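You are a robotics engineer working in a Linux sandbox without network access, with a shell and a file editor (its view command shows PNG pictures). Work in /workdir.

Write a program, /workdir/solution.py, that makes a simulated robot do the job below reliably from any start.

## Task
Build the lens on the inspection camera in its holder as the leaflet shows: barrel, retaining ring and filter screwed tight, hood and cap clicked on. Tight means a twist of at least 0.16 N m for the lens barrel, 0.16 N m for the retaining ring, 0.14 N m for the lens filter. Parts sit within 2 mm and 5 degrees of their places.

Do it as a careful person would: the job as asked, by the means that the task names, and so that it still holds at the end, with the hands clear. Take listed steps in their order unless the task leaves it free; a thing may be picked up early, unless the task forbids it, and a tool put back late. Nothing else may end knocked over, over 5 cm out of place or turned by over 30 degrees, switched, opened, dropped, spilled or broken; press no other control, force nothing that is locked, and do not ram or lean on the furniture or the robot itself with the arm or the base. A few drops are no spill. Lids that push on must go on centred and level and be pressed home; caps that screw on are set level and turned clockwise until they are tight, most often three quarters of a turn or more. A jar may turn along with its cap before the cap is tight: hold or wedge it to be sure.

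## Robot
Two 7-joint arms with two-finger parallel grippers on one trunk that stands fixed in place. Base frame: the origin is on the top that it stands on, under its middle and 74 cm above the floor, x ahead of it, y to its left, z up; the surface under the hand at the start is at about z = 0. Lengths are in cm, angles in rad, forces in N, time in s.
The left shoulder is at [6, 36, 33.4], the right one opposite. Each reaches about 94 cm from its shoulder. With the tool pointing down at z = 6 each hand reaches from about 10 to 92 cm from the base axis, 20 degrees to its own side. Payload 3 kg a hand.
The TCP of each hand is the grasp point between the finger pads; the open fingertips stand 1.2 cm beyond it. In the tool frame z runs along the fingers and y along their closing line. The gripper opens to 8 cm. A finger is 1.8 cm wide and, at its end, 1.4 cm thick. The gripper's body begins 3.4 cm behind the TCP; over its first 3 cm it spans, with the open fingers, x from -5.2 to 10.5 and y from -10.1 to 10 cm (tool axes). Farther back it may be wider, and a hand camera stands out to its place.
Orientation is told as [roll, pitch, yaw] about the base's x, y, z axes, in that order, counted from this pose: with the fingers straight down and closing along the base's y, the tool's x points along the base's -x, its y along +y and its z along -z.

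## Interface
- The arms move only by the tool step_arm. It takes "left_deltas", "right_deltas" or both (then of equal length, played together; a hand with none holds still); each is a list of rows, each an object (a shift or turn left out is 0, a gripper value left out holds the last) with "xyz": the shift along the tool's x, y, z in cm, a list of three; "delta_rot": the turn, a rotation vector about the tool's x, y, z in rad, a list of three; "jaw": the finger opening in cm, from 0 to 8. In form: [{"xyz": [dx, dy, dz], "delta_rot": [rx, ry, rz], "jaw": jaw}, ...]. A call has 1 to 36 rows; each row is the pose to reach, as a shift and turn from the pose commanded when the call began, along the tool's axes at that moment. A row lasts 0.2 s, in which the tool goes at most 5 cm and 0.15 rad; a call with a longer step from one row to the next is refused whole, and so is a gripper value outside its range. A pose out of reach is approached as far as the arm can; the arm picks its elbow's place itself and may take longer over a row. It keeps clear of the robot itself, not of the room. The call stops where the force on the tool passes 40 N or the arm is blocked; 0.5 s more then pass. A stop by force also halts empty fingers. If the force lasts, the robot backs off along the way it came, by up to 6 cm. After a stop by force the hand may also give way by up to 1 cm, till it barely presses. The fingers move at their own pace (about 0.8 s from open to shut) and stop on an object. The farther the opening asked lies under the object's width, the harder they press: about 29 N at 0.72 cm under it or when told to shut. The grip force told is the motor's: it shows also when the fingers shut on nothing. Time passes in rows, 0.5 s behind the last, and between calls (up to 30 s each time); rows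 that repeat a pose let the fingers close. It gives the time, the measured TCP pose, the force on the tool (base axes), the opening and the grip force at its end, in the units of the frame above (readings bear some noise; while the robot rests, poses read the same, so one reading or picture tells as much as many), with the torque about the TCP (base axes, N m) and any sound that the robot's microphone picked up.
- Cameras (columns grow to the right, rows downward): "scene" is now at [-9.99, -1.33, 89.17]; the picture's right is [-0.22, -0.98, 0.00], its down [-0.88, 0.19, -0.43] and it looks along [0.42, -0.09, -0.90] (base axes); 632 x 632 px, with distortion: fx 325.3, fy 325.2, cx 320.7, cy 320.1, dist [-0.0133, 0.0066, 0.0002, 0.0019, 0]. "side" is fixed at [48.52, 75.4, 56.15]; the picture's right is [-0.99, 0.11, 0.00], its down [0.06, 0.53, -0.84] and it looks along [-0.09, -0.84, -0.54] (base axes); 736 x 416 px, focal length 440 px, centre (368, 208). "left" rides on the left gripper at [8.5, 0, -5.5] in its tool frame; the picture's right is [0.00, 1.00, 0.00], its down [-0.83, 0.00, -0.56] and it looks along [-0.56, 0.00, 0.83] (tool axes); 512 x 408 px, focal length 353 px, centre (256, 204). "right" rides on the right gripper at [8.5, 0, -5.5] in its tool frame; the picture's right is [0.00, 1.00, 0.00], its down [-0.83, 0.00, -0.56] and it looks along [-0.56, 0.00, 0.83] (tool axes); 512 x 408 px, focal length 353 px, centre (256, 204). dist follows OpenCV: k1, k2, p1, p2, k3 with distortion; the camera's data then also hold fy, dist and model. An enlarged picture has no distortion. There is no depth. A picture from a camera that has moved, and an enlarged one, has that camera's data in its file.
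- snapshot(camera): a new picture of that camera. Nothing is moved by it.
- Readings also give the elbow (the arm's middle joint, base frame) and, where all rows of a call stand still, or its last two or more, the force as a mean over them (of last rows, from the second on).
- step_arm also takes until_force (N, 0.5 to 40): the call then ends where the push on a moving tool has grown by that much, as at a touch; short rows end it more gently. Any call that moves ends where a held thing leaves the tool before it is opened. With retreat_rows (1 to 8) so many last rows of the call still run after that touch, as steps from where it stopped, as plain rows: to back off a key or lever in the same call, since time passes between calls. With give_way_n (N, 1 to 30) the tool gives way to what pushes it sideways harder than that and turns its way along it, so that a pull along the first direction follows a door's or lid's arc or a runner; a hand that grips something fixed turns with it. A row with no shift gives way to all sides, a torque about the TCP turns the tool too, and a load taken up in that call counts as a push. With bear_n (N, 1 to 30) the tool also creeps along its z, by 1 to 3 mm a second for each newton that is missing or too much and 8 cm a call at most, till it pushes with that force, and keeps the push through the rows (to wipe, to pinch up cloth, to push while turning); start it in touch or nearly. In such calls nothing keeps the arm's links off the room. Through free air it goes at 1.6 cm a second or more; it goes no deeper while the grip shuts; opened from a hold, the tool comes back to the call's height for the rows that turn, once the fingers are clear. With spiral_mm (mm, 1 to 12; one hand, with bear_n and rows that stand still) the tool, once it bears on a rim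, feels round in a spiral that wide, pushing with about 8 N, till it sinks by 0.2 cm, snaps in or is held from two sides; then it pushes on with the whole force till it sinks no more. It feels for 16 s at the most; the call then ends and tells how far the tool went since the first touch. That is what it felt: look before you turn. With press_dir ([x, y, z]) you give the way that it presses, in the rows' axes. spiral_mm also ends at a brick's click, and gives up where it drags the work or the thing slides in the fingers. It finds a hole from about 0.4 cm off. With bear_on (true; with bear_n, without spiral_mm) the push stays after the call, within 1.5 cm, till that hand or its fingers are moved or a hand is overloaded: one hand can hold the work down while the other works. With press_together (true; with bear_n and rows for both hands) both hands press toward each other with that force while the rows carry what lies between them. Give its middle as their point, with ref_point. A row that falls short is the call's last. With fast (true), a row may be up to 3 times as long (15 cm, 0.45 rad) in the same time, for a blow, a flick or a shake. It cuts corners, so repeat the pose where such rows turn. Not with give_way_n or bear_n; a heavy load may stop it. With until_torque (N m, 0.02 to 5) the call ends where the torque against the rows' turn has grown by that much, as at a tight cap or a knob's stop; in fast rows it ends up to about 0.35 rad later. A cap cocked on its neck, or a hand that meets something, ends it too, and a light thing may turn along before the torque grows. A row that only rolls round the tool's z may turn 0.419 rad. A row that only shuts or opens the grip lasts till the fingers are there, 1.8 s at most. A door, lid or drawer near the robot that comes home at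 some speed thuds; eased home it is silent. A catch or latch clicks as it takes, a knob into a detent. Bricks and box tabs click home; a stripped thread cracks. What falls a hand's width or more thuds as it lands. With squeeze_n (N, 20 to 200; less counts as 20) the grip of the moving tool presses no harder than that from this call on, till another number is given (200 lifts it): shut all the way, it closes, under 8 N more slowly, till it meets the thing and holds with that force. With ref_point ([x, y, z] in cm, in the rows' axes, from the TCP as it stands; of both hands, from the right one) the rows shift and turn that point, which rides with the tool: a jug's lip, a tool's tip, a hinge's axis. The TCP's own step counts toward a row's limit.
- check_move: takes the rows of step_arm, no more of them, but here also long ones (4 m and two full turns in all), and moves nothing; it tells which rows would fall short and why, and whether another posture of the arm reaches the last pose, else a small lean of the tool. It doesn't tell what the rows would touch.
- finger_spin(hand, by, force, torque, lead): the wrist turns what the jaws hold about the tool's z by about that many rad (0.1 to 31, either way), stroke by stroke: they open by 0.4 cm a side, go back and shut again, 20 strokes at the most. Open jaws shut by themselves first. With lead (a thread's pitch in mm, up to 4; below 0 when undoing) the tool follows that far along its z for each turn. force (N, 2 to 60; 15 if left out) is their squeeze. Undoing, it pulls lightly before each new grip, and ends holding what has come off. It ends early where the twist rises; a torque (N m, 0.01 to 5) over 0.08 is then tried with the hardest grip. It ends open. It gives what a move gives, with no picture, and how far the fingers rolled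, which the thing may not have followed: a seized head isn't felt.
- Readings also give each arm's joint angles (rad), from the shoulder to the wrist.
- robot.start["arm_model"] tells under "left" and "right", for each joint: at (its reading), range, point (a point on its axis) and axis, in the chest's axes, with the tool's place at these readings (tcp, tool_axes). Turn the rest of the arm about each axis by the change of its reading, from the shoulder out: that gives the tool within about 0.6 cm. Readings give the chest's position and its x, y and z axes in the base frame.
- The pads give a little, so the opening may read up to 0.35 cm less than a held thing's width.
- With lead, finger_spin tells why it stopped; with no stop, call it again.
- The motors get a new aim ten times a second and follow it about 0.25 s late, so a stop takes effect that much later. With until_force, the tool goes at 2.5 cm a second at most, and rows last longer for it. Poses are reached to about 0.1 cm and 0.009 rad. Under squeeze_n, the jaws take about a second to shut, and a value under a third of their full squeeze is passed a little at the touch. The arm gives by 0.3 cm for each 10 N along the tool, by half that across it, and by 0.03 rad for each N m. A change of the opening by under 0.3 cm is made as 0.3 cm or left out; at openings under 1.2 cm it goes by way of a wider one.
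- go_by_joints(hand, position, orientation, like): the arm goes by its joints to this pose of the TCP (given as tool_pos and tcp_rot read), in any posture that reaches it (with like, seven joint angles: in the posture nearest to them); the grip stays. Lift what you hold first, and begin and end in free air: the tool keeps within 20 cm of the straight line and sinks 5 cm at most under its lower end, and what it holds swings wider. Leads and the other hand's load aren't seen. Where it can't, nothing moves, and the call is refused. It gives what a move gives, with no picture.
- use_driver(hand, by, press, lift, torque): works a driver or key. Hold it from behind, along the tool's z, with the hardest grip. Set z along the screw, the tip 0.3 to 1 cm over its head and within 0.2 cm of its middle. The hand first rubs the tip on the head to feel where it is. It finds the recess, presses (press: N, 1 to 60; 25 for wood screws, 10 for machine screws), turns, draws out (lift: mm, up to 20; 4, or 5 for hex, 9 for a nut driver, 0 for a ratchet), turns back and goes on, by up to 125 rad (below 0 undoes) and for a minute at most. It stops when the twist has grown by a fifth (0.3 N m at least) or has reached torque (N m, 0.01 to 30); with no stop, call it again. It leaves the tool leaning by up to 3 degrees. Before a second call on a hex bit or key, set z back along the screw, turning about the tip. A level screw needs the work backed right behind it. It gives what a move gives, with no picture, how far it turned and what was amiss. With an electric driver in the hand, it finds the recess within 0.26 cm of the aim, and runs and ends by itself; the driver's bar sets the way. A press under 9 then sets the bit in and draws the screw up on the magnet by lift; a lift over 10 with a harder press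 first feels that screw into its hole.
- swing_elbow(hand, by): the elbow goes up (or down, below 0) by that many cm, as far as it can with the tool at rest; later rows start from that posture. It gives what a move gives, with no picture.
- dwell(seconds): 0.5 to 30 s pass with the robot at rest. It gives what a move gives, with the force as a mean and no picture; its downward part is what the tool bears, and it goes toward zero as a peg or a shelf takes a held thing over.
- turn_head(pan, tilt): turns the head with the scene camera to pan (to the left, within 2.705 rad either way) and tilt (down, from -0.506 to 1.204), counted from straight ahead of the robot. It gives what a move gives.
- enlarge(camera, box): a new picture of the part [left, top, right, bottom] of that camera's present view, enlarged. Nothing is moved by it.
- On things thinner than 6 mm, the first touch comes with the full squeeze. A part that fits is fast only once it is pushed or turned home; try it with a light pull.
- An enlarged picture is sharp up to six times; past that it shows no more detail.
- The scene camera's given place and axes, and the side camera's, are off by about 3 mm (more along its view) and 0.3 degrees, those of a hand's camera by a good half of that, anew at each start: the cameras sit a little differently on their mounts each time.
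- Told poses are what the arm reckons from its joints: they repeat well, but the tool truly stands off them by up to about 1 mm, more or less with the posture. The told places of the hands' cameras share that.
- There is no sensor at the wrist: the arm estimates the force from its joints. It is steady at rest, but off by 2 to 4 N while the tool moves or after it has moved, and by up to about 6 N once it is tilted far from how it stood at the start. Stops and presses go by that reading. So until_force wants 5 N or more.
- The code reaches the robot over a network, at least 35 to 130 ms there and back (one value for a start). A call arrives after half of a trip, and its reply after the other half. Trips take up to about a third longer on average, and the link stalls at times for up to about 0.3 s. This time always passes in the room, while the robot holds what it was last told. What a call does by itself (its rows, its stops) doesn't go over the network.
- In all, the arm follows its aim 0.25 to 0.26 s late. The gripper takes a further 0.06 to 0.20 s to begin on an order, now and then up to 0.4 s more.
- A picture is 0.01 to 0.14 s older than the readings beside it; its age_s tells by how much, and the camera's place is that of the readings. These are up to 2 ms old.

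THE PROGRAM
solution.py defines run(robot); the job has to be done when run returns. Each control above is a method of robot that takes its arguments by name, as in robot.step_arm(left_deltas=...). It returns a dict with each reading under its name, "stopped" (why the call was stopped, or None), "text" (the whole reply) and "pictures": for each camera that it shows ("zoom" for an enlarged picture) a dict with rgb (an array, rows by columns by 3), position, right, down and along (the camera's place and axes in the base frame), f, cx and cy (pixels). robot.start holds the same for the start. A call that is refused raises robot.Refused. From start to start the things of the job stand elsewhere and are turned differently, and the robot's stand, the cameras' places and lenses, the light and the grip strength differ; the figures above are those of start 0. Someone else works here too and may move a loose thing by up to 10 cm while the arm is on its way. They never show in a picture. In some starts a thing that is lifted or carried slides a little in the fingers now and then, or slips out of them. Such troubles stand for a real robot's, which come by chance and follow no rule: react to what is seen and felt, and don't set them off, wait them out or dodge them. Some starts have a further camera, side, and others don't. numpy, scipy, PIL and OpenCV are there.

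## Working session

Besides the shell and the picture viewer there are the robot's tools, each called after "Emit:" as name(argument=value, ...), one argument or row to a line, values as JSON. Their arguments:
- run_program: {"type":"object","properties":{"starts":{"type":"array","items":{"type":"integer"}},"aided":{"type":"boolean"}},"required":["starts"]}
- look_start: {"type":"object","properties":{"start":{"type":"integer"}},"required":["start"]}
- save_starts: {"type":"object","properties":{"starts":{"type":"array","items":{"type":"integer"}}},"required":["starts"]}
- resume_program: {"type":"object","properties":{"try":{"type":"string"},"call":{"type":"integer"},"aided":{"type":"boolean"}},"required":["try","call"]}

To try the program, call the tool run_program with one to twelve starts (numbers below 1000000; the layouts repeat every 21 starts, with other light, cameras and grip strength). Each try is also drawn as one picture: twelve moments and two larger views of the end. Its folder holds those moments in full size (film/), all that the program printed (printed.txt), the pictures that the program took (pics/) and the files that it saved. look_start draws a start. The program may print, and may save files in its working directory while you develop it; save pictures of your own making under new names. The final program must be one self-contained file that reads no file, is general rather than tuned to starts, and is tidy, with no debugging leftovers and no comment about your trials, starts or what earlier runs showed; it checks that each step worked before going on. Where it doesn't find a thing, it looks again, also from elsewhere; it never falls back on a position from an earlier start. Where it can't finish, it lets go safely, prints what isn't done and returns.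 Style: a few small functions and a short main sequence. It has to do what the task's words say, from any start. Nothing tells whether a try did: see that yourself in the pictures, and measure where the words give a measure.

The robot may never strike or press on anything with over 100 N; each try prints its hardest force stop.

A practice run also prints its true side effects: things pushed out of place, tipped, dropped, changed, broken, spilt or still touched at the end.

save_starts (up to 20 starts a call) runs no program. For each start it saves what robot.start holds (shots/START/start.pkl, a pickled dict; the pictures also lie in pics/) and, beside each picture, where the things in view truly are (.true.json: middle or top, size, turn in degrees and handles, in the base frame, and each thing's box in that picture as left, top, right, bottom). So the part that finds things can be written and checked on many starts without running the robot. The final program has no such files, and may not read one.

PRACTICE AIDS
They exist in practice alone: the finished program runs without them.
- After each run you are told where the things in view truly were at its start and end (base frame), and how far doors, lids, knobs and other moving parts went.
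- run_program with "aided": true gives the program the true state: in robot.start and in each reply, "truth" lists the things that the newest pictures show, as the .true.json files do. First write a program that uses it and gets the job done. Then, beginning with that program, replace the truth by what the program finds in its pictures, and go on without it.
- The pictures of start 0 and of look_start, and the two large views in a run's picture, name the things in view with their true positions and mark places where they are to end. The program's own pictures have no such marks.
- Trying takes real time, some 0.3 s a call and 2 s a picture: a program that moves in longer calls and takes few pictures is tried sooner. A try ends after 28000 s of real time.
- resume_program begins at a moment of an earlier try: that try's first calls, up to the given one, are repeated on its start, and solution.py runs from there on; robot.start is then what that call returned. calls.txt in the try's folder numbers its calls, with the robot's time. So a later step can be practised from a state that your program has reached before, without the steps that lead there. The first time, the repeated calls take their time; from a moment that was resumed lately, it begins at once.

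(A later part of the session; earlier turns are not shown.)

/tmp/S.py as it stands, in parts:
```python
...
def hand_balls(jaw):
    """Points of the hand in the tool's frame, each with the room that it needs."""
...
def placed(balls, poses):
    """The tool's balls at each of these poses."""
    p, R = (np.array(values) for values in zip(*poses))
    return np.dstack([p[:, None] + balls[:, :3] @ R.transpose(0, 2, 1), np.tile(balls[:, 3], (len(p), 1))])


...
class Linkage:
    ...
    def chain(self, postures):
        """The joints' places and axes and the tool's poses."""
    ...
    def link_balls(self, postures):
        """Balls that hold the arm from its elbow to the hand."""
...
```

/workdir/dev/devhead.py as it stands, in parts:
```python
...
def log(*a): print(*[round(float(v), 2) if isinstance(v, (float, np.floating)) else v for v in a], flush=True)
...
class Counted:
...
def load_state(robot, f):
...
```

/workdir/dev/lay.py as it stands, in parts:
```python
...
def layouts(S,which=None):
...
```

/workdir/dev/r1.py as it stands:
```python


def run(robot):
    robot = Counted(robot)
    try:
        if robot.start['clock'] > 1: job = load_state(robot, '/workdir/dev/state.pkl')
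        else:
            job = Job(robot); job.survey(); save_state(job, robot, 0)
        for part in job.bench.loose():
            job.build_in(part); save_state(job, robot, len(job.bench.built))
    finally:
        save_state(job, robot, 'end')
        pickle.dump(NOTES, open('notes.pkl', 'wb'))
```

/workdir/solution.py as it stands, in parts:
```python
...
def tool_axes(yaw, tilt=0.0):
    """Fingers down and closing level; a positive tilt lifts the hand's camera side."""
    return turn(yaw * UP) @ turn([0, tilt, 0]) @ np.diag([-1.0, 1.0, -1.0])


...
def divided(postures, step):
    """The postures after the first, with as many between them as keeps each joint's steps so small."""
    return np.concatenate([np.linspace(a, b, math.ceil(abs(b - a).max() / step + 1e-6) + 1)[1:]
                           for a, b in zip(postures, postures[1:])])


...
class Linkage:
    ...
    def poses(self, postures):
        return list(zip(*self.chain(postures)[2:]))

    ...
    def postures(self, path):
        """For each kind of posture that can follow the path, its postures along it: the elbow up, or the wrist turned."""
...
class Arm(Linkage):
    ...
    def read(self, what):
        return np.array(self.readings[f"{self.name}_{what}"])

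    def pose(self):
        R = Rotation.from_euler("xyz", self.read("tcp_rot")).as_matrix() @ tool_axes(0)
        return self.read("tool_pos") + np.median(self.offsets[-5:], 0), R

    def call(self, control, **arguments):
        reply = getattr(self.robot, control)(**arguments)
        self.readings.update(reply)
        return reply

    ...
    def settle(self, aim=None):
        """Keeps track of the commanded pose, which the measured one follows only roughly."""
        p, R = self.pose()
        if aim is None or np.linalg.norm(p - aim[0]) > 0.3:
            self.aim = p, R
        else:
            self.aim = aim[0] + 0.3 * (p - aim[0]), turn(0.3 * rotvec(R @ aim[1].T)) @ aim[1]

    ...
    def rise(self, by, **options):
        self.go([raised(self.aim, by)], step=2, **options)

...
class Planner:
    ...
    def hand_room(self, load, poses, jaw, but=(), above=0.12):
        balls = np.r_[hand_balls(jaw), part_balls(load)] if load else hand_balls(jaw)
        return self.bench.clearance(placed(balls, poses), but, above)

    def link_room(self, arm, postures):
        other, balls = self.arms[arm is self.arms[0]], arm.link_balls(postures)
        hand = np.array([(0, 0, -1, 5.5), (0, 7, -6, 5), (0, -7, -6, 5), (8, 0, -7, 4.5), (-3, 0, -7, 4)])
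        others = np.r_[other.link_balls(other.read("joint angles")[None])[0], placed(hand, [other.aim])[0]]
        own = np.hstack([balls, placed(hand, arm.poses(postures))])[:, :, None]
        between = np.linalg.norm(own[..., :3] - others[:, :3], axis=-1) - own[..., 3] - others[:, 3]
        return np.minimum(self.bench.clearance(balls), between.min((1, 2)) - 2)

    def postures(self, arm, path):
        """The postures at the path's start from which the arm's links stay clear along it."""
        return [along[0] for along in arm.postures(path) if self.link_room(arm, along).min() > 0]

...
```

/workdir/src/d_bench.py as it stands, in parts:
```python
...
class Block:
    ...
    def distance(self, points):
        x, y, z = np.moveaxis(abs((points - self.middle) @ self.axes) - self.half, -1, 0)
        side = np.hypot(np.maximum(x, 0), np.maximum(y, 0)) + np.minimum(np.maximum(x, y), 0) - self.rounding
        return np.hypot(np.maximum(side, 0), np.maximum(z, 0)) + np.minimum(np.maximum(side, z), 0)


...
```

Emit:
resume_program(
  try="023_start0",
  call=267,
)

```text
start 0: the program ran to its end; ended at 253 s after 14 calls; force stops 0; side effects: optic second is still touched; picture: runs/024_start0/film.png
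truly, at the start (base frame, cm): rear lens cell middle [48.9, 31.8, 0.7], turned 146.0 degrees; short spacer middle [45.3, -12.6, 0.6], turned -172.0 degrees; second lens cell middle [9.9, -10.2, 0.8], turned -55.0 degrees; aperture stop middle [38.8, -8.2, 0.7], turned -129.0 degrees; third lens cell middle [19.1, -12.1, 0.7], turned -47.0 degrees; long spacer middle [13.6, 6.1, 0.9], turned 151.0 degrees; front lens cell middle [28.0, 22.9, 1.6], turned 147.0 degrees; iris ring middle [18.1, -42.0, 0.7], turned -3.0 degrees; scale ring middle [25.5, -50.3, 1.4], turned -52.0 degrees; focus ring middle [39.0, -23.7, 2.6], turned 153.0 degrees; lens barrel middle [36.6, -46.7, 3.0], turned -155.0 degrees; retaining ring middle [17.7, -22.2, 1.0], turned -25.0 degrees; lens filter middle [29.7, -58.9, 0.7], turned -177.0 degrees; lens hood middle [48.9, -39.8, 1.3], turned 0.0 degrees; dust cap middle [32.4, 4.8, 1.5], turned 18.0 degrees; kit tray middle [32.0, -37.3, 0.9], turned -90.0 degrees
truly, at the end (base frame, cm): rear lens cell middle [30.8, -12.8, 5.5], turned 92.0 degrees; short spacer middle [30.8, -12.8, 6.4], turned -149.0 degrees; second lens cell middle [34.7, -7.5, 10.0], turned -92.0 degrees; aperture stop middle [38.8, -8.2, 0.7], turned -129.0 degrees; third lens cell middle [19.1, -12.1, 0.7], turned -47.0 degrees; long spacer middle [13.6, 6.1, 0.9], turned 151.0 degrees; front lens cell middle [28.0, 22.9, 1.6], turned 147.0 degrees; iris ring middle [18.1, -42.0, 0.7], turned -3.0 degrees; scale ring middle [25.5, -50.3, 1.4], turned -52.0 degrees; focus ring middle [39.0, -23.7, 2.6], turned 153.0 degrees; lens barrel middle [36.6, -46.7, 3.0], turned -155.0 degrees; retaining ring middle [17.7, -22.2, 1.0], turned -25.0 degrees; lens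 filter middle [29.7, -58.9, 0.7], turned -177.0 degrees; lens hood middle [48.9, -39.8, 1.3], turned 0.0 degrees; dust cap middle [32.4, 4.8, 1.5], turned 18.0 degrees; inspection camera middle [30.8, -12.8, 3.0], turned -90.0 degrees
[ 0.98  0.35  0.68  2.72  2.15 -0.27 -2.1 ] [  9.9  -10.17   4.3 ]
refused [ 0.37  0.08  0.55  2.76  1.08  0.07 -1.08] [34.61 -7.62 10.96] it found no way there; nothing moved | every row is in reach
refused [ 0.49  0.13  0.58  2.75  1.29  0.   -1.28] [30.34 -5.83  9.37] it found no way there; nothing moved | every row is in reach
ok [ 0.61  0.19  0.6   2.74  1.51 -0.06 -1.49] [25.59 -5.17  7.76] [ 0.62  0.19  0.6   2.74  1.51 -0.06 -1.49] 247.6
ok [ 0.73  0.24  0.63  2.73  1.72 -0.13 -1.69] [20.48 -5.68  6.27] [ 0.7   0.24  0.67  2.76  1.63 -0.13 -1.61] 248.9
ok [ 0.61  0.19  0.6   2.74  1.51 -0.06 -1.49] [25.59 -5.17  7.76] [ 0.62  0.18  0.59  2.75  1.48 -0.06 -1.46] 250.2
ok [ 0.49  0.13  0.58  2.75  1.29  0.   -1.28] [30.34 -5.83  9.37] [ 0.46  0.13  0.6   2.75  1.29  0.   -1.29] 251.4
ok [ 0.37  0.08  0.55  2.76  1.08  0.07 -1.08] [34.61 -7.62 10.96] [ 0.43  0.08  0.49  2.76  1.12  0.07 -1.11] 252.7
```

```bash
cd /workdir && cat > dev/e7.py <<'E'

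def run(robot):
    robot = Counted(robot); job = load_state(robot, '/workdir/dev/state.pkl'); a=job.arms[1]; a.settle()
    j0=a.read('joint angles'); log(j0,a.pose()[0])
    def jump(j):
        j=np.array(j); (p,R),=a.poses(j[None]); t0=a.call('dwell',seconds=0.5)['clock']
        Q=divided([a.read('joint angles'),j],.05); h=job.planner.hand_room(a.load,a.poses(Q),3.4); l=job.planner.link_room(a,Q); w=f'hand {h.min():.1f}@{h.argmin()}/{len(h)} link {l.min():.1f}@{l.argmin()} dq {abs(Q[-1]-Q[0]).max():.2f}'
        try:
            a.call('go_by_joints',hand='right',position=list(p),orientation=list(Rotation.from_matrix(R@tool_axes(0).T).as_euler('xyz')),like=list(j)); a.settle(); log('ok',p,a.read('joint angles')-j,robot.clock-t0,w); return True
        except robot.Refused as e: log('refused',p,w)
    def to(p,yaw=0): return jump(a.postures([(np.array(p,float),tool_axes(yaw))])[0][0])
    g=np.array([ 0.37,0.08,0.55,2.76,1.08,0.07,-1.08])
    jump(g); a.rise(2); jump(g) or jump(j0+(g-j0)*.6); jump(g)
    to([30,0,12]); to([30,-3,5.5],1.57); to([34,-21,6.5],1.57); to([30,-3,5.5],1.57)
    to([40,-20,15]); to([40,-30,1.9]); to([42,-20,15]); to([30.8,-12.8,7.5])
E
cat src/*.py dev/devhead.py dev/e7.py > solution.py
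```

```text
(no output)
```

Emit:
resume_program(
  try="023_start0",
  call=267,
)

```text
start 0: the program ran to its end; ended at 262 s after 25 calls; force stops 0; side effects: optic second is still touched; picture: runs/025_start0/film.png
truly, at the start (base frame, cm): rear lens cell middle [48.9, 31.8, 0.7], turned 146.0 degrees; short spacer middle [45.3, -12.6, 0.6], turned -172.0 degrees; second lens cell middle [9.9, -10.2, 0.8], turned -55.0 degrees; aperture stop middle [38.8, -8.2, 0.7], turned -129.0 degrees; third lens cell middle [19.1, -12.1, 0.7], turned -47.0 degrees; long spacer middle [13.6, 6.1, 0.9], turned 151.0 degrees; front lens cell middle [28.0, 22.9, 1.6], turned 147.0 degrees; iris ring middle [18.1, -42.0, 0.7], turned -3.0 degrees; scale ring middle [25.5, -50.3, 1.4], turned -52.0 degrees; focus ring middle [39.0, -23.7, 2.6], turned 153.0 degrees; lens barrel middle [36.6, -46.7, 3.0], turned -155.0 degrees; retaining ring middle [17.7, -22.2, 1.0], turned -25.0 degrees; lens filter middle [29.7, -58.9, 0.7], turned -177.0 degrees; lens hood middle [48.9, -39.8, 1.3], turned 0.0 degrees; dust cap middle [32.4, 4.8, 1.5], turned 18.0 degrees; kit tray middle [32.0, -37.3, 0.9], turned -90.0 degrees
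truly, at the end (base frame, cm): second lens cell middle [9.9, -10.4, 5.3], turned -55.0 degrees; third lens cell middle [19.1, -12.1, 0.7], turned -47.0 degrees; long spacer middle [13.6, 6.1, 0.9], turned 151.0 degrees; front lens cell middle [28.0, 22.9, 1.6], turned 147.0 degrees; iris ring middle [18.1, -42.0, 0.7], turned -3.0 degrees; scale ring middle [25.5, -50.3, 1.4], turned -52.0 degrees; lens barrel middle [36.6, -46.7, 3.0], turned -155.0 degrees; retaining ring middle [17.7, -22.2, 1.0], turned -25.0 degrees; dust cap middle [32.4, 4.8, 1.5], turned 18.0 degrees; kit tray middle [32.0, 11.2, 0.9], turned -90.0 degrees; kit tray middle [32.0, -37.3, 0.9], turned -90.0 degrees
[ 0.98  0.35  0.68  2.72  2.15 -0.27 -2.1 ] [  9.91 -10.16   4.3 ]
refused [34.61 -7.62 10.96] hand 0.9@0/22 link 1.4@0 dq 1.02
refused [34.61 -7.62 10.96] hand 1.0@0/25 link 1.5@0 dq 1.19
refused [25.59 -5.17  7.76] hand 1.0@0/17 link 1.4@0 dq 0.77
refused [34.61 -7.62 10.96] hand 1.0@0/25 link 1.5@0 dq 1.19
refused [29.91 -0.14 11.93] hand 0.3@3/66 link 1.0@0 dq 3.24
refused [30.  -3.   5.5] hand 0.9@1/47 link 1.1@0 dq 2.27
refused [ 33.99 -21.     6.49] hand -2.4@25/47 link 1.5@0 dq 2.27
refused [30.  -3.   5.5] hand 0.9@1/47 link 1.1@0 dq 2.27
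refused [ 39.97 -20.01  15.02] hand 0.9@0/55 link 1.3@0 dq 2.70
refused [ 39.94 -30.01   1.84] hand -2.9@22/50 link 1.5@0 dq 2.43
refused [ 41.98 -20.01  15.01] hand 0.9@0/55 link 1.3@0 dq 2.68
refused [ 30.8 -12.8   7.5] hand -1.4@53/62 link 1.1@0 dq 3.01
```

```bash
cd /workdir && ls runs/025_start0/film | tail -3; cat > dev/t20.py <<'E'
from lay import *
S=src(); S.log=lambda *a:None
for n,r,job in layouts(S,[0]):
    a=job.arms[1]; b=job.bench
    j0=np.array([ 0.98,0.35,0.68,2.72,2.15,-0.27,-2.1 ]); g=np.array([ 0.37,0.08,0.55,2.76,1.08,0.07,-1.08])
    Q=np.r_[j0[None],S.divided([j0,g],.2)]
    H=S.placed(S.hand_balls(3.4),a.poses(Q)); L=a.link_balls(Q)
    for k in range(len(Q)):
        print(a.poses(Q)[k][0],a.chain(Q)[0][4][k],'hand',np.array([(o.distance(H[k,:,:3])-H[k,:,3]).min() for o in b.fixtures[:4]]),'link',np.array([(o.distance(L[k,:,:3])-L[k,:,3]).min() for o in b.fixtures[:4]]))
E
python3 dev/t20.py
```

```text
09_262s.png
10_262s.png
11_262s.png
[ 10.07 -10.47   4.33] [ 2.34 -5.87 24.95] hand [1.22 5.69 5.07 6.01] link [ 5.28  0.7  10.32 13.59]
[14.43 -7.99  4.93] [ 6.28 -5.65 25.77] hand [2.2  7.46 7.68 9.06] link [ 6.85  3.92 11.62 16.03]
[18.82 -6.29  5.85] [10.19 -5.95 26.63] hand [ 5.92 11.39 10.22 12.04] link [ 9.23  7.62 13.04 18.55]
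[23.12 -5.41  7.01] [14.   -6.77 27.52] hand [ 9.76 15.18 12.54 14.78] link [12.24 11.47 14.5  21.02]
[27.25 -5.35  8.3 ] [17.63 -8.07 28.45] hand [13.66 18.97 14.55 17.18] link [15.6  15.33 14.46 23.17]
[31.1  -6.09  9.64] [21.03 -9.83 29.4 ] hand [17.66 22.8  16.19 19.22] link [19.12 18.78 14.43 23.94]
[34.61 -7.62 10.96] [ 24.14 -12.01  30.38] hand [21.56 26.55 17.43 20.9 ] link [22.68 19.79 14.42 24.73]
```

View /workdir/runs/025_start0/film.png

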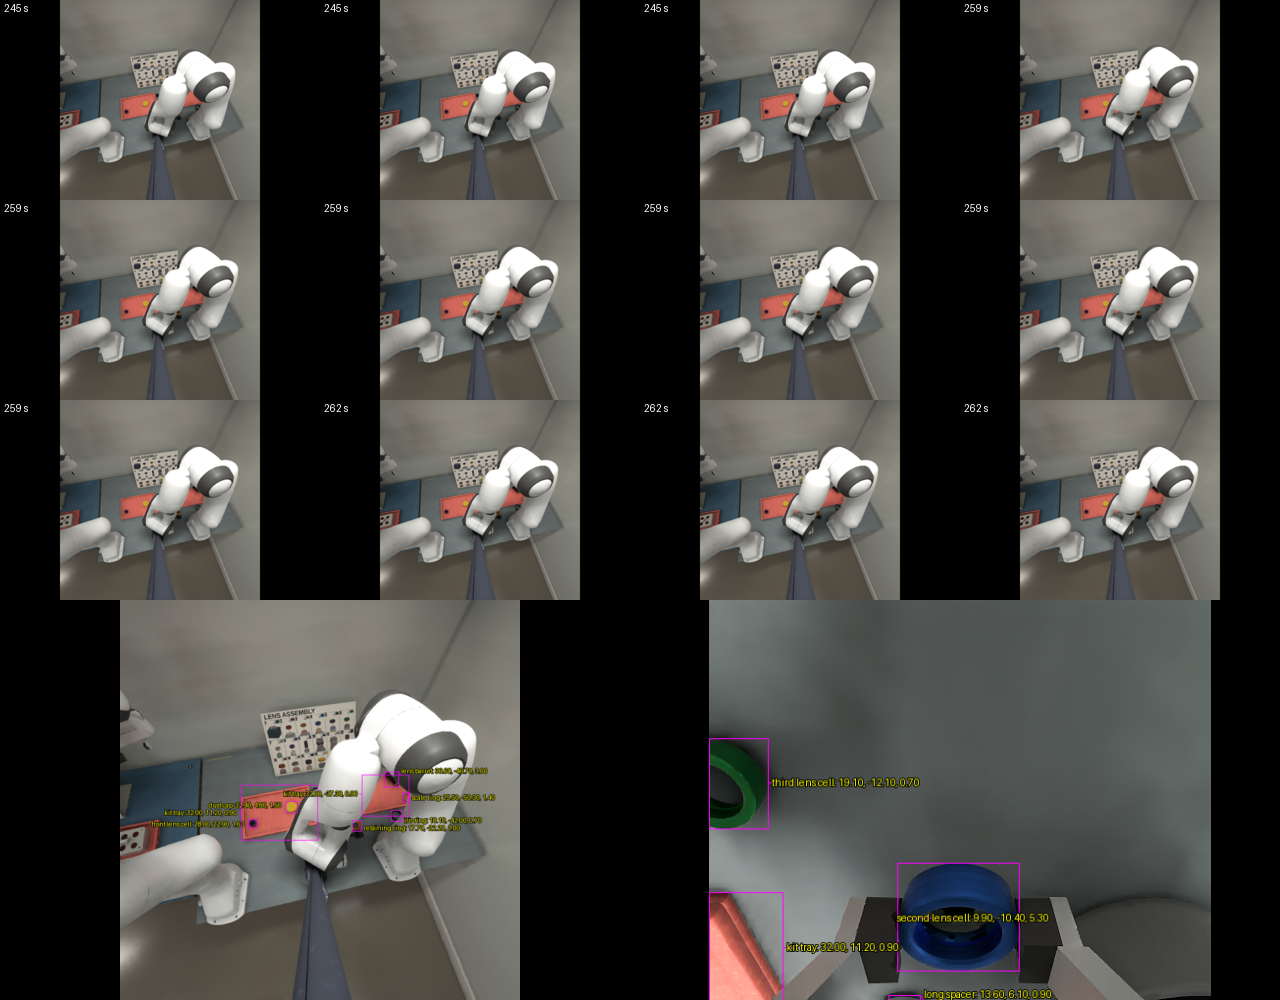

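```bash
cd /workdir && ls && wc -l src/*.py dev/devhead.py dev/r1.py && cat src/a_head.py src/b_parts.py
```

```text
dev
old
out
pics
runs
shots
solution.py
src
start0
   71 src/a_head.py
   95 src/b_parts.py
  195 src/c_vision.py
  165 src/d_bench.py
  267 src/e_arm.py
  135 src/f_plan.py
  226 src/g_job.py
   41 dev/devhead.py
   13 dev/r1.py
 1208 total
"""Builds the lens on the inspection camera, part by part in the leaflet's order.

Lengths are in cm and angles in rad, in the base frame. Every part is a solid of revolution: it is
found and measured by fitting the outline of its cross-section to the hand cameras' pictures.
"""
import heapq
import itertools
import math
from dataclasses import dataclass, replace
from functools import cached_property

import cv2
import numpy as np
from scipy.ndimage import maximum_filter
from scipy.optimize import least_squares, linear_sum_assignment
from scipy.spatial.transform import Rotation

UP = np.array([0.0, 0.0, 1.0])
deg = math.radians


class Trouble(Exception):
    """A step did not work."""


# ---------------------------------------------------------------- geometry

def unit(v):
    v = np.asarray(v, float)
    return v / (np.linalg.norm(v, axis=-1, keepdims=True) + 1e-12)


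def turn(rotvec):
    return cv2.Rodrigues(np.asarray(rotvec, float))[0]


def rotvec(R):
    return Rotation.from_matrix(R).as_rotvec()


def heading(yaw):
    return np.array([math.cos(yaw), math.sin(yaw), 0.0])


def tool_axes(yaw, tilt=0.0):
    """Fingers down and closing level; a positive tilt lifts the hand's camera side."""
    return turn(yaw * UP) @ turn([0, tilt, 0]) @ np.diag([-1.0, 1.0, -1.0])


def yaw_of(R):
    return math.atan2(-R[0, 1], R[1, 1])


def axes_about(axis):
    x = unit(np.cross([0, 1, 0] if abs(axis[1]) < 0.9 else [1, 0, 0], axis))
    return np.stack([x, np.cross(axis, x), axis], 1)


def grid(*values):
    return np.stack(np.meshgrid(*values, indexing="ij"), -1).reshape(-1, len(values))


def span(reach, step):
    n = math.ceil(reach / step)
    return np.arange(-n, n + 1) * step


def apart(a, b):
    return math.hypot(a[0] - b[0], a[1] - b[1])




# ---------------------------------------------------------------- the parts

@dataclass(eq=False)
class Part:
    name: str
    profile: list                   # the cross-section's corners (radius, height), anticlockwise
    colour: tuple
    seat: float = 0.0               # height of its foot once built in
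    grip: float = 0.6               # height of the fingertips over its foot
    joint: str = "set"              # or "screw" or "click"
    patch: tuple = None             # radius, height and colour of a second colour on it
    foot: np.ndarray = None
    axis: np.ndarray = None
    among: tuple = ()               # other parts that may hide some of it

    def __post_init__(self):
        self.profile = np.array(self.profile, float)
        self.radius, self.height = self.profile.max(0)

    @property
    def middle(self):
        return self.foot + self.axis * self.height / 2

    @property
    def top(self):
        return self.foot + self.axis * self.height

    @property
    def depth(self):
        """How far under its middle its lowest point is."""
        r, z = self.profile.T
        return max(r * math.hypot(*self.axis[:2]) + (self.height / 2 - z) * self.axis[2])

    def at(self, foot, axis=UP):
        return replace(self, foot=foot, axis=axis)

    def turned(self, axis):
        return self.at(self.middle - axis * self.height / 2, axis)

    def centred(self):
        """As the closing fingers leave it, in the tool's frame."""
        return self.at(self.foot * [1, 0, 1], unit(self.axis * [1, 0, 1]))

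    def move_to(self, seen):
        self.foot, self.axis = (seen.foot, seen.axis) if seen else (None, None)

    def lying(self, yaw):
        """Its axis when it lies on its side."""
        return min((unit(heading(yaw) + slope * UP) for slope in span(0.06, 0.015)), key=lambda a: self.at(UP, a).depth)

    def settled(self, axis):
        """The axis nearest to this one with which it rests on the bench."""
        return np.sign(axis[2]) * UP if abs(axis[2]) > 0.7 else self.lying(math.atan2(axis[1], axis[0]))

    def resting(self, place, axis=UP):
        return self.at(place + self.at(place, axis).depth * UP - axis * self.height / 2, axis)


def cell(height, bore):
    return [(bore, 0), (1.1, 0), (1.2, 0.1), (1.2, 0.4), (1.65, 0.4), (1.7, 0.45), (1.7, height - 0.05),
            (1.65, height), (1.33, height), (1.24, height - 0.09), (1.24, height - 0.45), (bore, height - 0.45)]


def ring(height, *band):
    return [(2.1, 0), (2.35, 0), *band, (2.35, height - 0.04), (2.31, height), (2.14, height), (2.1, height - 0.04)]


BLACK, SILVER = (26, 26, 26), (175, 175, 175)
MOUNT = Part("camera's mount", [(0, 0), (1.75, 0), (1.75, 0.54), (1.69, 0.6), (1.32, 0.6), (1.24, 0.52), (1.24, 0.1), (0, 0.1)],
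             SILVER, 4.6, patch=(3.3, -2.4, (170, 135, 75)))
PARTS = [
    Part("rear lens cell", cell(1.4, 0), (125, 29, 23), 4.8),
    Part("short spacer", cell(1.2, 0.95), (150, 115, 35), 5.8),
    Part("second lens cell", cell(1.6, 0), (38, 80, 155), 6.6),
    Part("aperture stop", cell(1.3, 0.38), BLACK, 7.8),
    Part("third lens cell", cell(1.4, 0), (34, 110, 54), 8.7),
    Part("long spacer", cell(1.8, 0.95), SILVER, 9.7),
    Part("front lens cell", cell(1.6, 0), (105, 58, 128), 11.1),
    Part("lens barrel", [(1.8, 0), (2.4, 0), (2.4, 0.85), (2.04, 0.85), (2.04, 8.2), (1.8, 8.2)],
         BLACK, 4.6, 6.0, "screw", (2.04, 7.85, SILVER)),
    Part("iris ring", ring(1.4, (2.4, 0.08), (2.4, 0.58), (2.35, 0.6)), BLACK, 5.45, 0.7),
    Part("scale ring", ring(1.2), SILVER, 6.85, 0.5),
    Part("focus ring", ring(3.6, (2.41, 0.3), (2.41, 3.3), (2.35, 3.32)), BLACK, 8.05, 1.8),
    Part("retaining ring", [(2.1, 0), (2.35, 0), (2.39, 0.7), (2.39, 1.35), (2.33, 1.45), (2.04, 1.45), (2.04, 2),
                            (1.75, 2), (1.75, 1.2), (1.36, 1.2), (1.36, 0.7), (2.1, 0.7)],
         (190, 105, 22), 12.1, 0.5, "screw"),
    Part("lens filter", [(2.1, 0), (2.38, 0), (2.38, 0.86), (2.33, 0.9), (2.03, 0.9), (2.03, 1.4), (1.8, 1.4),
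                         (1.8, 1), (0, 1), (0, 0.6), (2.1, 0.6)], SILVER, 13.55, 0.25, "screw"),
    Part("lens hood", [(2.09, 0), (2.4, 0), (2.4, 0.7), (2.7, 1.3), (2.7, 2.6), (2.52, 2.6), (2.52, 1.3), (2.09, 0.7)],
         BLACK, 14.45, 1.4, "click"),
    Part("dust cap", [(0, 0), (2.47, 0), (2.47, 0.65), (2.67, 0.65), (2.67, 1.3), (0, 1.3)],
         (205, 168, 48), 16.4, 0.75, "click"),
]
```

```bash
cd /workdir && cat src/c_vision.py src/d_bench.py
```

```text
# ---------------------------------------------------------------- pictures

def sample(image, pixels):
    """The image's values at these pixels."""
    flat = pixels.reshape(-1, 2).astype(np.float32) - 0.5
    padded = np.pad(flat, ((0, 512 - len(flat) % 512), (0, 0))).reshape(-1, 512, 2)
    values = cv2.remap(image, padded, None, cv2.INTER_LINEAR, borderMode=cv2.BORDER_REPLICATE)
    return values.reshape(-1, 3)[:len(flat)].reshape(*pixels.shape[:-1], 3)


def edge_field(image, blur, faint):
    """Per pixel: the edge's direction as a vector of twice its angle, and its strength, from 0 to 1."""
    gx, gy = (cv2.Sobel(image, -1, *d, scale=1 / 8) for d in ((1, 0), (0, 1)))
    field = np.stack([gx * gx - gy * gy, 2 * gx * gy, gx * gx + gy * gy], -1).sum(2)
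    field = cv2.GaussianBlur(field, (0, 0), blur)
    return field / (field[..., 2:] + faint ** 2)


@dataclass
class Picture:
    position: np.ndarray
    axes: np.ndarray                # columns: right, down, along
    f: float
    centre: tuple
    rgb: np.ndarray = None

    @cached_property
    def tones(self):
        return cv2.GaussianBlur(np.log(self.rgb.astype(np.float32) + 25), (0, 0), 0.7)

    @cached_property
    def edges(self):
        return edge_field(self.tones, 0.5, 0.06)

    def corrected(self, error):
        """The picture with its camera shifted and turned along its own axes."""
        return replace(self, position=self.position + self.axes @ error[:3], axes=self.axes @ turn(error[3:]))

    def reduced(self, by):
        rgb = cv2.resize(self.rgb, None, fx=by, fy=by, interpolation=cv2.INTER_AREA)
        return replace(self, f=self.f * by, centre=np.multiply(self.centre, by), rgb=rgb)

    def project(self, points):
        local = (points - self.position) @ self.axes
        return self.f * local[..., :2] / np.maximum(local[..., 2:], 0.1) + self.centre

    def scale(self, point):
        """Pixels per cm there."""
        return self.f / max((point - self.position) @ self.axes[:, 2], 0.1)

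    def shows(self, points):
        """Which points lie in the picture and not behind the open fingers."""
        pixels = self.project(points)
        across, down = np.moveaxis((pixels - self.centre) / self.f, -1, 0)
        inside = (pixels > 2).all(-1) & (pixels < np.array(self.rgb.shape[1::-1]) - 2).all(-1)
        return inside & ((down < 0.27) | (abs(across) < 0.37))

    def colours(self, points):
        """The tones at these points; not a number where they are not seen."""
        return np.where(self.shows(points)[..., None], sample(self.tones, self.project(points)), np.nan)

    def normals(self, points, tangents):
        along = unit(self.project(points + 0.01 * tangents) - self.project(points))
        return along[:, ::-1] * [1, -1]

    def support(self, points, tangents, shifts):
        """How well a line's points lie on edges of their direction, for each shift of the line."""
        nx, ny = self.normals(points, tangents).T
        field = sample(self.edges, self.project(points + shifts[:, None]))
        return (field[..., 0] * (nx * nx - ny * ny) + field[..., 1] * 2 * nx * ny).mean(1)

    def nearest_edges(self, points, tangents, reach):
        """For each point of a line: the edge's pixel beside it, the normal there and a weight."""
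        pixels, normals = self.project(points), self.normals(points, tangents)
        steps = span(reach + 1, 0.5)
        rays = pixels[:, None] + steps[:, None] * normals[:, None]
        tones = np.mean([sample(self.tones, rays + k * normals[:, None, ::-1] * [1, -1]) for k in range(-2, 3)], 0)
        rise = np.linalg.norm(tones[:, 2:] - tones[:, :-2], axis=2)
        before, here, after, steps = rise[:, :-2], rise[:, 1:-1], rise[:, 2:], steps[2:-2]
        peaks = (here > before) & (here >= after)
        best = np.arange(len(points)), np.argmax(peaks * np.sqrt(here) * np.exp(-(steps / reach) ** 2), 1)
        fine = (before - after) / np.minimum(before - 2 * here + after, -1e-9)
        offsets = steps[best[1]] + 0.25 * np.clip(fine[best], -1, 1)
        return pixels + offsets[:, None] * normals, normals, peaks[best] * np.minimum(here[best] / 0.06, 1)


# ---------------------------------------------------------------- seeing a part

def facets(part):
    """The cross-section's sides and their outward normals."""
    sides = np.roll(part.profile, -1, 0) - part.profile
    return sides, unit(sides[:, ::-1] * [1, -1])


def revolve(part, sections, angles):
    """Vectors (radius, height) of the cross-section turned about the part's axis."""
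    local = np.stack([sections[:, 0] * np.cos(angles), sections[:, 0] * np.sin(angles), sections[:, 1]], 1)
    return local @ axes_about(part.axis).T


def unhidden(part, points, eye):
    """Which points neither the part nor those around it hide."""
    rays = points[:, None] + unit(eye - points)[:, None] * np.linspace(0.2, 3, 50)[:, None] ** 2
    seen = np.ones(len(points), bool)
    for solid in (part, *part.among):
        body = np.zeros((900, 300), np.uint8)
        cv2.fillPoly(body, [np.round(solid.profile * 100).astype(np.int32) + [0, 5]], 1)
        x, y, z = np.moveaxis((rays - solid.foot) @ axes_about(solid.axis) * 100, -1, 0)
        cells = np.clip(z + 5.5, 0, 899).astype(int), np.minimum(np.hypot(x, y) + 0.5, 299).astype(int)
        seen &= ~cv2.erode(body, np.ones((3, 3)))[cells].any(1)
    return seen


def outline(part, eye, n):
    """Points and tangents of the part's contours as seen from there, n to a circle."""
    sides, normals = facets(part)
    x, y, z = (eye - part.foot) @ axes_about(part.axis)
    angles = np.linspace(0, math.tau, n, endpoint=False)
    lines = []
    for (r, h), side, before, normal in zip(part.profile, sides, np.roll(normals, 1, 0), normals):
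        sight = np.stack([x * np.cos(angles) + y * np.sin(angles) - r, np.full(n, z - h)], 1)
        if r > 0 and before[0] * normal[1] > before[1] * normal[0]:
            lines += [(r, h, a, 1, 0, a + math.pi / 2) for a in angles[(sight @ before) * (sight @ normal) < 0]]
        grazing = (normal[0] * r + normal[1] * (h - z)) / (normal[0] * math.hypot(x, y) + 1e-9)
        if normal[0] > 0.5 and abs(grazing) < 1:
            count = int(np.linalg.norm(side) * n / 12)
            for k, way in itertools.product(range(count), (1, -1)):
                a = math.atan2(y, x) + way * math.acos(grazing)
                lines.append((*((r, h) + side * (k + 0.5) / count), a, *unit(side), a))
    lines = np.array(lines)
    points, tangents = part.foot + revolve(part, lines[:, :2], lines[:, 2]), revolve(part, lines[:, 3:5], lines[:, 5])
    seen = unhidden(part, points, eye)
    return points[seen], tangents[seen]


def colour_match(part, picture):
    """How like the part's colours the picture is where the part would be, from 0 to 1."""
    sides, normals = facets(part)
    skin = np.array([(*(corner + side * k), *normal) for corner, side, normal in zip(part.profile, sides, normals)
                     for k in np.linspace(0, 1, round(np.linalg.norm(side) / 0.2) + 2)[1:-1]])
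    skin, angles = np.repeat(skin, 16, 0), np.tile(np.arange(16) * math.tau / 16, len(skin))
    upward = (revolve(part, skin[:, 2:], angles)[:, 2] > 0.85) & (skin[:, 0] > 0.65 * part.radius)
    areas = [(part.foot + revolve(part, skin[upward, :2], angles[upward]), part.colour)]
    if part.patch:
        areas.append((part.foot + revolve(part, np.tile(part.patch[:2], (16, 1)), angles[:16]), part.patch[2]))
    match = 1.0
    for points, colour in areas:
        points = points[unhidden(part, points, picture.position)]
        if len(points):
            gain, paler = grid(np.geomspace(0.4, 2, 16), [-0.08, 0, 0.12]).T[..., None]
            shades = np.log(np.clip(gain * (colour + paler * (max(colour) - np.array(colour))), 0, 255) + 25)
            misses = np.linalg.norm(sample(picture.tones, picture.project(points))[:, None] - shades, axis=2).min(1)
            match /= 1 + (np.quantile(misses, 0.4) / 0.27) ** 4
    return match


def search(part, picture, shifts):
    """The part at the best of these shifts, and how well its outline lies on edges there."""
    fit = picture.support(*outline(part, picture.position, 32), shifts)
    return part.at(part.foot + shifts[fit.argmax()], part.axis), fit.max()


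def refine(part, picture, rise=0.001, lean=0.001, reaches=(0.2, 0.1, 0.05)):
    """The part fitted to the picture's edges, free to rise and lean by about so much, and how well it fits."""
    slack = np.array([0.3, 0.3, rise, lean, lean, 0.1])
    scale = picture.scale(part.middle)
    blur = max(0.8, 0.02 * scale)
    for reach in reaches:
        points, tangents = outline(part, picture.position, 100)
        edges, normals, weights = picture.nearest_edges(points, tangents, max(reach * scale, 2))
        weights *= ((edges > 3) & (edges < np.array(picture.rgb.shape[1::-1]) - 3)).all(1)
        miss = ((picture.project(points) - edges) * normals).sum(1) / blur
        pull = np.stack([((picture.project(points + d) - picture.project(points)) * normals).sum(1)
                         for d in np.eye(3) * 0.001], 1) / (0.001 * blur)
        J = np.hstack([pull, np.cross(points - part.middle, pull)]) * slack
        step = np.zeros(6)
        for tolerance in np.geomspace(max(reach * scale / blur / 2, 1), 1, 6):
            weighted = J.T * weights / (1 + ((miss + J @ step) / tolerance) ** 2) ** 2 / 10
            step = -np.linalg.solve(weighted @ J + np.eye(6), weighted @ miss)
        axis = turn(step[3:] * slack[3:]) @ part.axis
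        part = part.at(part.middle + step[:3] * slack[:3] - axis * part.height / 2, axis)
    return part, np.mean(weights * np.exp(-(miss + J @ step) ** 2))


def recognise(guesses, picture, shifts, **freedom):
    """The best of these guesses at a part's pose fitted to the picture, and a score from 0 to 1."""
    coarse = picture.reduced(min(1, 13 / picture.scale(guesses[0].middle)))
    best = guesses[0], 0.0
    for guess, fit in sorted((search(guess, coarse, shifts) for guess in guesses), key=lambda found: -found[1])[:4]:
        if fit > 0.2 and colour_match(guess, picture) > 0.1:
            guess, fit = refine(guess, picture, **freedom)
            best = max(best, (guess, fit * colour_match(guess, picture)), key=lambda found: found[1])
    return best


# ---------------------------------------------------------------- the bench

@dataclass
class Block:
    """A box whose edges along its z are rounded; with no width it is a cylinder."""
    middle: np.ndarray
    axes: np.ndarray
    half: tuple
    rounding: float = 0.0

    def distance(self, points):
        x, y, z = np.moveaxis(abs((points - self.middle) @ self.axes) - self.half, -1, 0)
        side = np.hypot(np.maximum(x, 0), np.maximum(y, 0)) + np.minimum(np.maximum(x, y), 0) - self.rounding
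        return np.hypot(np.maximum(side, 0), np.maximum(z, 0)) + np.minimum(np.maximum(side, z), 0)


def upright(x, y, yaw, half_x, half_y, top, rounding=0.0):
    return Block(np.array([x, y, 0]), turn(yaw * UP), (half_x, half_y, top), rounding)


def body(part):
    return Block(part.middle, axes_about(part.axis), (0, 0, part.height / 2), part.radius)


BENCH_WIDTH = 120.0
TRAY_FLOOR, TRAY_RIM, RIM_WIDTH = 0.8, 1.7, 1.3
LEAFLET_WIDTH, LEAFLET_LENGTH, LEAFLET_LEAN, LEAFLET_DEPTH = 42.0, 29.7, deg(26.5), 19.3
PIXEL = 0.2                                 # of views from the top


def top_view(z):
    xs, ys = np.arange(-4, 72, PIXEL), np.arange(-76, 76, PIXEL)
    return grid(xs, ys, [z]).reshape(len(xs), len(ys), 3)


def find_limits(pictures):
    """How far the bench's top goes to the right and to the left, from the change of colour at both its edges."""
    xs, shifts, evidence = np.arange(4, 63, 1.0), span(17, 0.25), 0
    for edge in (-BENCH_WIDTH / 2, BENCH_WIDTH / 2):
        points = grid(xs, shifts + edge, [0]).reshape(len(xs), len(shifts), 3)
        steps = np.ma.masked_invalid([p.colours(points + [0, 1, 0]) - p.colours(points - [0, 1, 0]) for p in pictures])
        steps = np.linalg.norm(np.ma.median(np.ma.median(steps, 0), 0).filled(0), axis=1)
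        evidence += np.convolve(steps / steps.max(), np.ones(7), "same")
    return shifts[evidence.argmax()] + np.array([-1, 1]) * (BENCH_WIDTH / 2 - 0.6)


def find_leaflet(pictures):
    """The middle of its lower edge and its heading, from the paper's bright border."""
    up = np.array([math.sin(LEAFLET_LEAN), 0, math.cos(LEAFLET_LEAN)])
    border = [([0, y, 0], -up) for y in np.linspace(-0.47, 0.47, 16) * LEAFLET_WIDTH]
    border += [(s * up + [0, way * LEAFLET_WIDTH / 2, 0], [0, way, 0]) for s in range(1, 16, 2) for way in (1, -1)]
    points, outward = np.moveaxis(np.array(border), 1, 0)
    best, reach = np.array([48.0, 0.0, 0.0]), np.array([16, 28, 0.25])
    for step in (1.0, 0.2):
        poses = best + grid(span(reach[0], step), span(reach[1], step), span(reach[2], step / 20))
        turned = Rotation.from_rotvec(poses[:, 2:] * UP).as_matrix().transpose(0, 2, 1)
        inside, outside = ((points + way * step * outward) @ turned + poses[:, None] * [1, 1, 0] for way in (-1, 1))
        rise = sum(np.nan_to_num(np.clip((p.colours(inside) - p.colours(outside))[..., 0], -0.3, 0.3)) for p in pictures)
        best, reach = poses[rise.sum(1).argmax()], np.array([1.2, 1.2, 0.06])
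    return best


def find_trays(pictures, limits):
    """The outer rectangles of the reddish trays."""
    points = top_view(TRAY_RIM)
    redness = np.fmin.reduce([picture.colours(points) @ [1, -1, 0] for picture in pictures])
    mask = (redness > 0.3) & (limits[0] < points[..., 1]) & (points[..., 1] < limits[1])
    trays = []
    for contour in cv2.findContours(mask.astype(np.uint8), cv2.RETR_EXTERNAL, cv2.CHAIN_APPROX_NONE)[0]:
        if cv2.contourArea(contour) * PIXEL ** 2 > 150:
            rim = points[contour[:, 0, 1], contour[:, 0, 0]]
            middle, size, yaw = cv2.minAreaRect(rim[:, :2].astype(np.float32))
            fit = least_squares(lambda v: upright(*v, 99).distance(rim) + PIXEL / 2,
                                [*middle, deg(yaw), size[0] / 2, size[1] / 2], loss="cauchy", f_scale=0.15)
            trays.append(upright(*fit.x, TRAY_RIM))
    return trays


def find_spots(picture):
    """Places where edges of all directions lie close together."""
    points = top_view(1.5)
    tones = picture.colours(points)
    seen = cv2.erode(np.isfinite(tones[..., 0]).astype(np.uint8), np.ones((7, 7)))
    field = cv2.GaussianBlur(edge_field(np.nan_to_num(tones), 0.7, 0.15) * seen[..., None], (0, 0), 1.8 / PIXEL)
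    busy = field[..., 2] - np.hypot(field[..., 0], field[..., 1])
    peaks = (busy == maximum_filter(busy, 15)) & (busy > 0.06) & (cv2.erode(seen, np.ones((29, 29))) > 0)
    return points[peaks][np.argsort(-busy[peaks])]


class Bench:
    """What stands where."""

    def __init__(self):
        self.parts = [replace(part) for part in PARTS]
        self.mount, self.built, self.trays = replace(MOUNT), [], []
        self.limits = [-52.0, 52.0]
        self.fixtures = [upright(-3, 0, 0, 0, 0, 14, 6.5), upright(-8, 0, 0, 3, 0, 90, 3)]
        for y in (-36, 36):
            self.fixtures += [upright(6, y, 0, 0, 0, 28, 10.1), upright(-1, y, 0, 6, 2, 9, 7.5)]
        self.leaflet = [upright(90, 0, 0, 48, 200, 27)]

    def learn(self, pictures):
        self.limits = find_limits(pictures)
        self.trays = find_trays(pictures, self.limits)
        x, y, yaw = find_leaflet(pictures)
        axes = turn(yaw * UP) @ turn([0, LEAFLET_LEAN, 0])
        self.leaflet = [Block([x, y, 0] + axes[:, 0] * 6.5, axes, (7, LEAFLET_WIDTH / 2 + 0.5, LEAFLET_LENGTH + 0.5)),
                        upright(x + LEAFLET_DEPTH + 20, 0, 0, 20, 200, 200)]

    def floor(self, points):
        """The points moved onto the mat or the tray under them."""
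        points = points * [1, 1, 0]
        within = sum((tray.distance(points) < -RIM_WIDTH / 2 for tray in self.trays), 0 * points[..., 0])
        return points + np.multiply.outer(within * TRAY_FLOOR, UP)

    def furniture(self):
        wall, next_bench = upright(0, self.limits[0] - 20, 0, 200, 20, 200), upright(0, self.limits[1] + 22, 0, 200, 20, 12)
        return [*self.fixtures, *self.leaflet, wall, next_bench]

    def obstacles(self, but=()):
        blocks = self.furniture()
        for tray, way in itertools.product(self.trays, (1, -1)):
            for along in np.eye(3)[:2]:
                middle = tray.middle + tray.axes @ (way * along * tray.half - way * along * RIM_WIDTH / 2)
                blocks.append(Block(middle, tray.axes, np.where(along, RIM_WIDTH / 2, tray.half)))
        if self.mount.foot is not None and self.mount not in but:
            lens = max(part.top[2] for part in (self.mount, *self.built))
            blocks += [upright(*self.mount.foot[:2], 0, 0, 0, top, r) for r, top in ((6.3, 0.8), (4.7, 2.3), (3.6, 5.2), (3, lens))]
        return blocks + [body(part) for part in self.loose() if part.foot is not None and part not in but]

    def clearance(self, balls, but=(), above=0.12):
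        """How far balls (x, y, z, radius) stay from everything, as the least over their last axis."""
        points, radii = balls[..., :3], balls[..., 3]
        middle = points.reshape(-1, 3).mean(0)
        near = (np.linalg.norm(points - middle, axis=-1) + radii).max() + 2
        free = np.min([block.distance(points) for block in self.obstacles(but) if block.distance(middle) < near] + [radii + 2], 0)
        return (np.where(points[..., 2] - radii < self.floor(points)[..., 2] + above, -1, free) - radii).min(-1)

    def loose(self):
        return [part for part in self.parts if part not in self.built]

    def guess(self, part, spot, picture, reach, tumbled=False):
        """The part as it best fits the picture around this spot, and how well it does."""
        axes = [UP, -UP] if tumbled else [UP]
        if tumbled or part.height > 2 * part.radius:
            axes += [part.lying(yaw) for yaw in np.arange(36) * deg(10)]
        spot, steps = spot * [1, 1, 0], span(reach, 0.15)
        shifts = self.floor(spot + grid(steps, steps, [0])) - spot
        if part is self.mount:
            shifts[:, 2] = part.seat
        return recognise([part.resting(spot, axis) for axis in axes], picture, shifts)

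    def assign(self, sightings):
        """Gives each loose part one of the places where something was seen, so that all together fit best."""
        parts, places, best = self.loose(), [], {}
        for part, seen, score in sorted(sightings, key=lambda sighting: -sighting[2]):
            if score > 0.15 and apart(seen.middle, self.mount.foot) > 5:
                k = next((k for k, place in enumerate(places) if place.distance(seen.middle) < 0.7), len(places))
                places[k:k + 1] = places[k:k + 1] or [body(seen)]
                best.setdefault((part, k), (seen, score))
        scores = [[best.get((part, k), (None, 0))[1] for k in range(len(places) + len(parts))] for part in parts]
        for part, k in zip(parts, linear_sum_assignment(scores, maximize=True)[1]):
            part.move_to(best.get((part, k), [None])[0])
```

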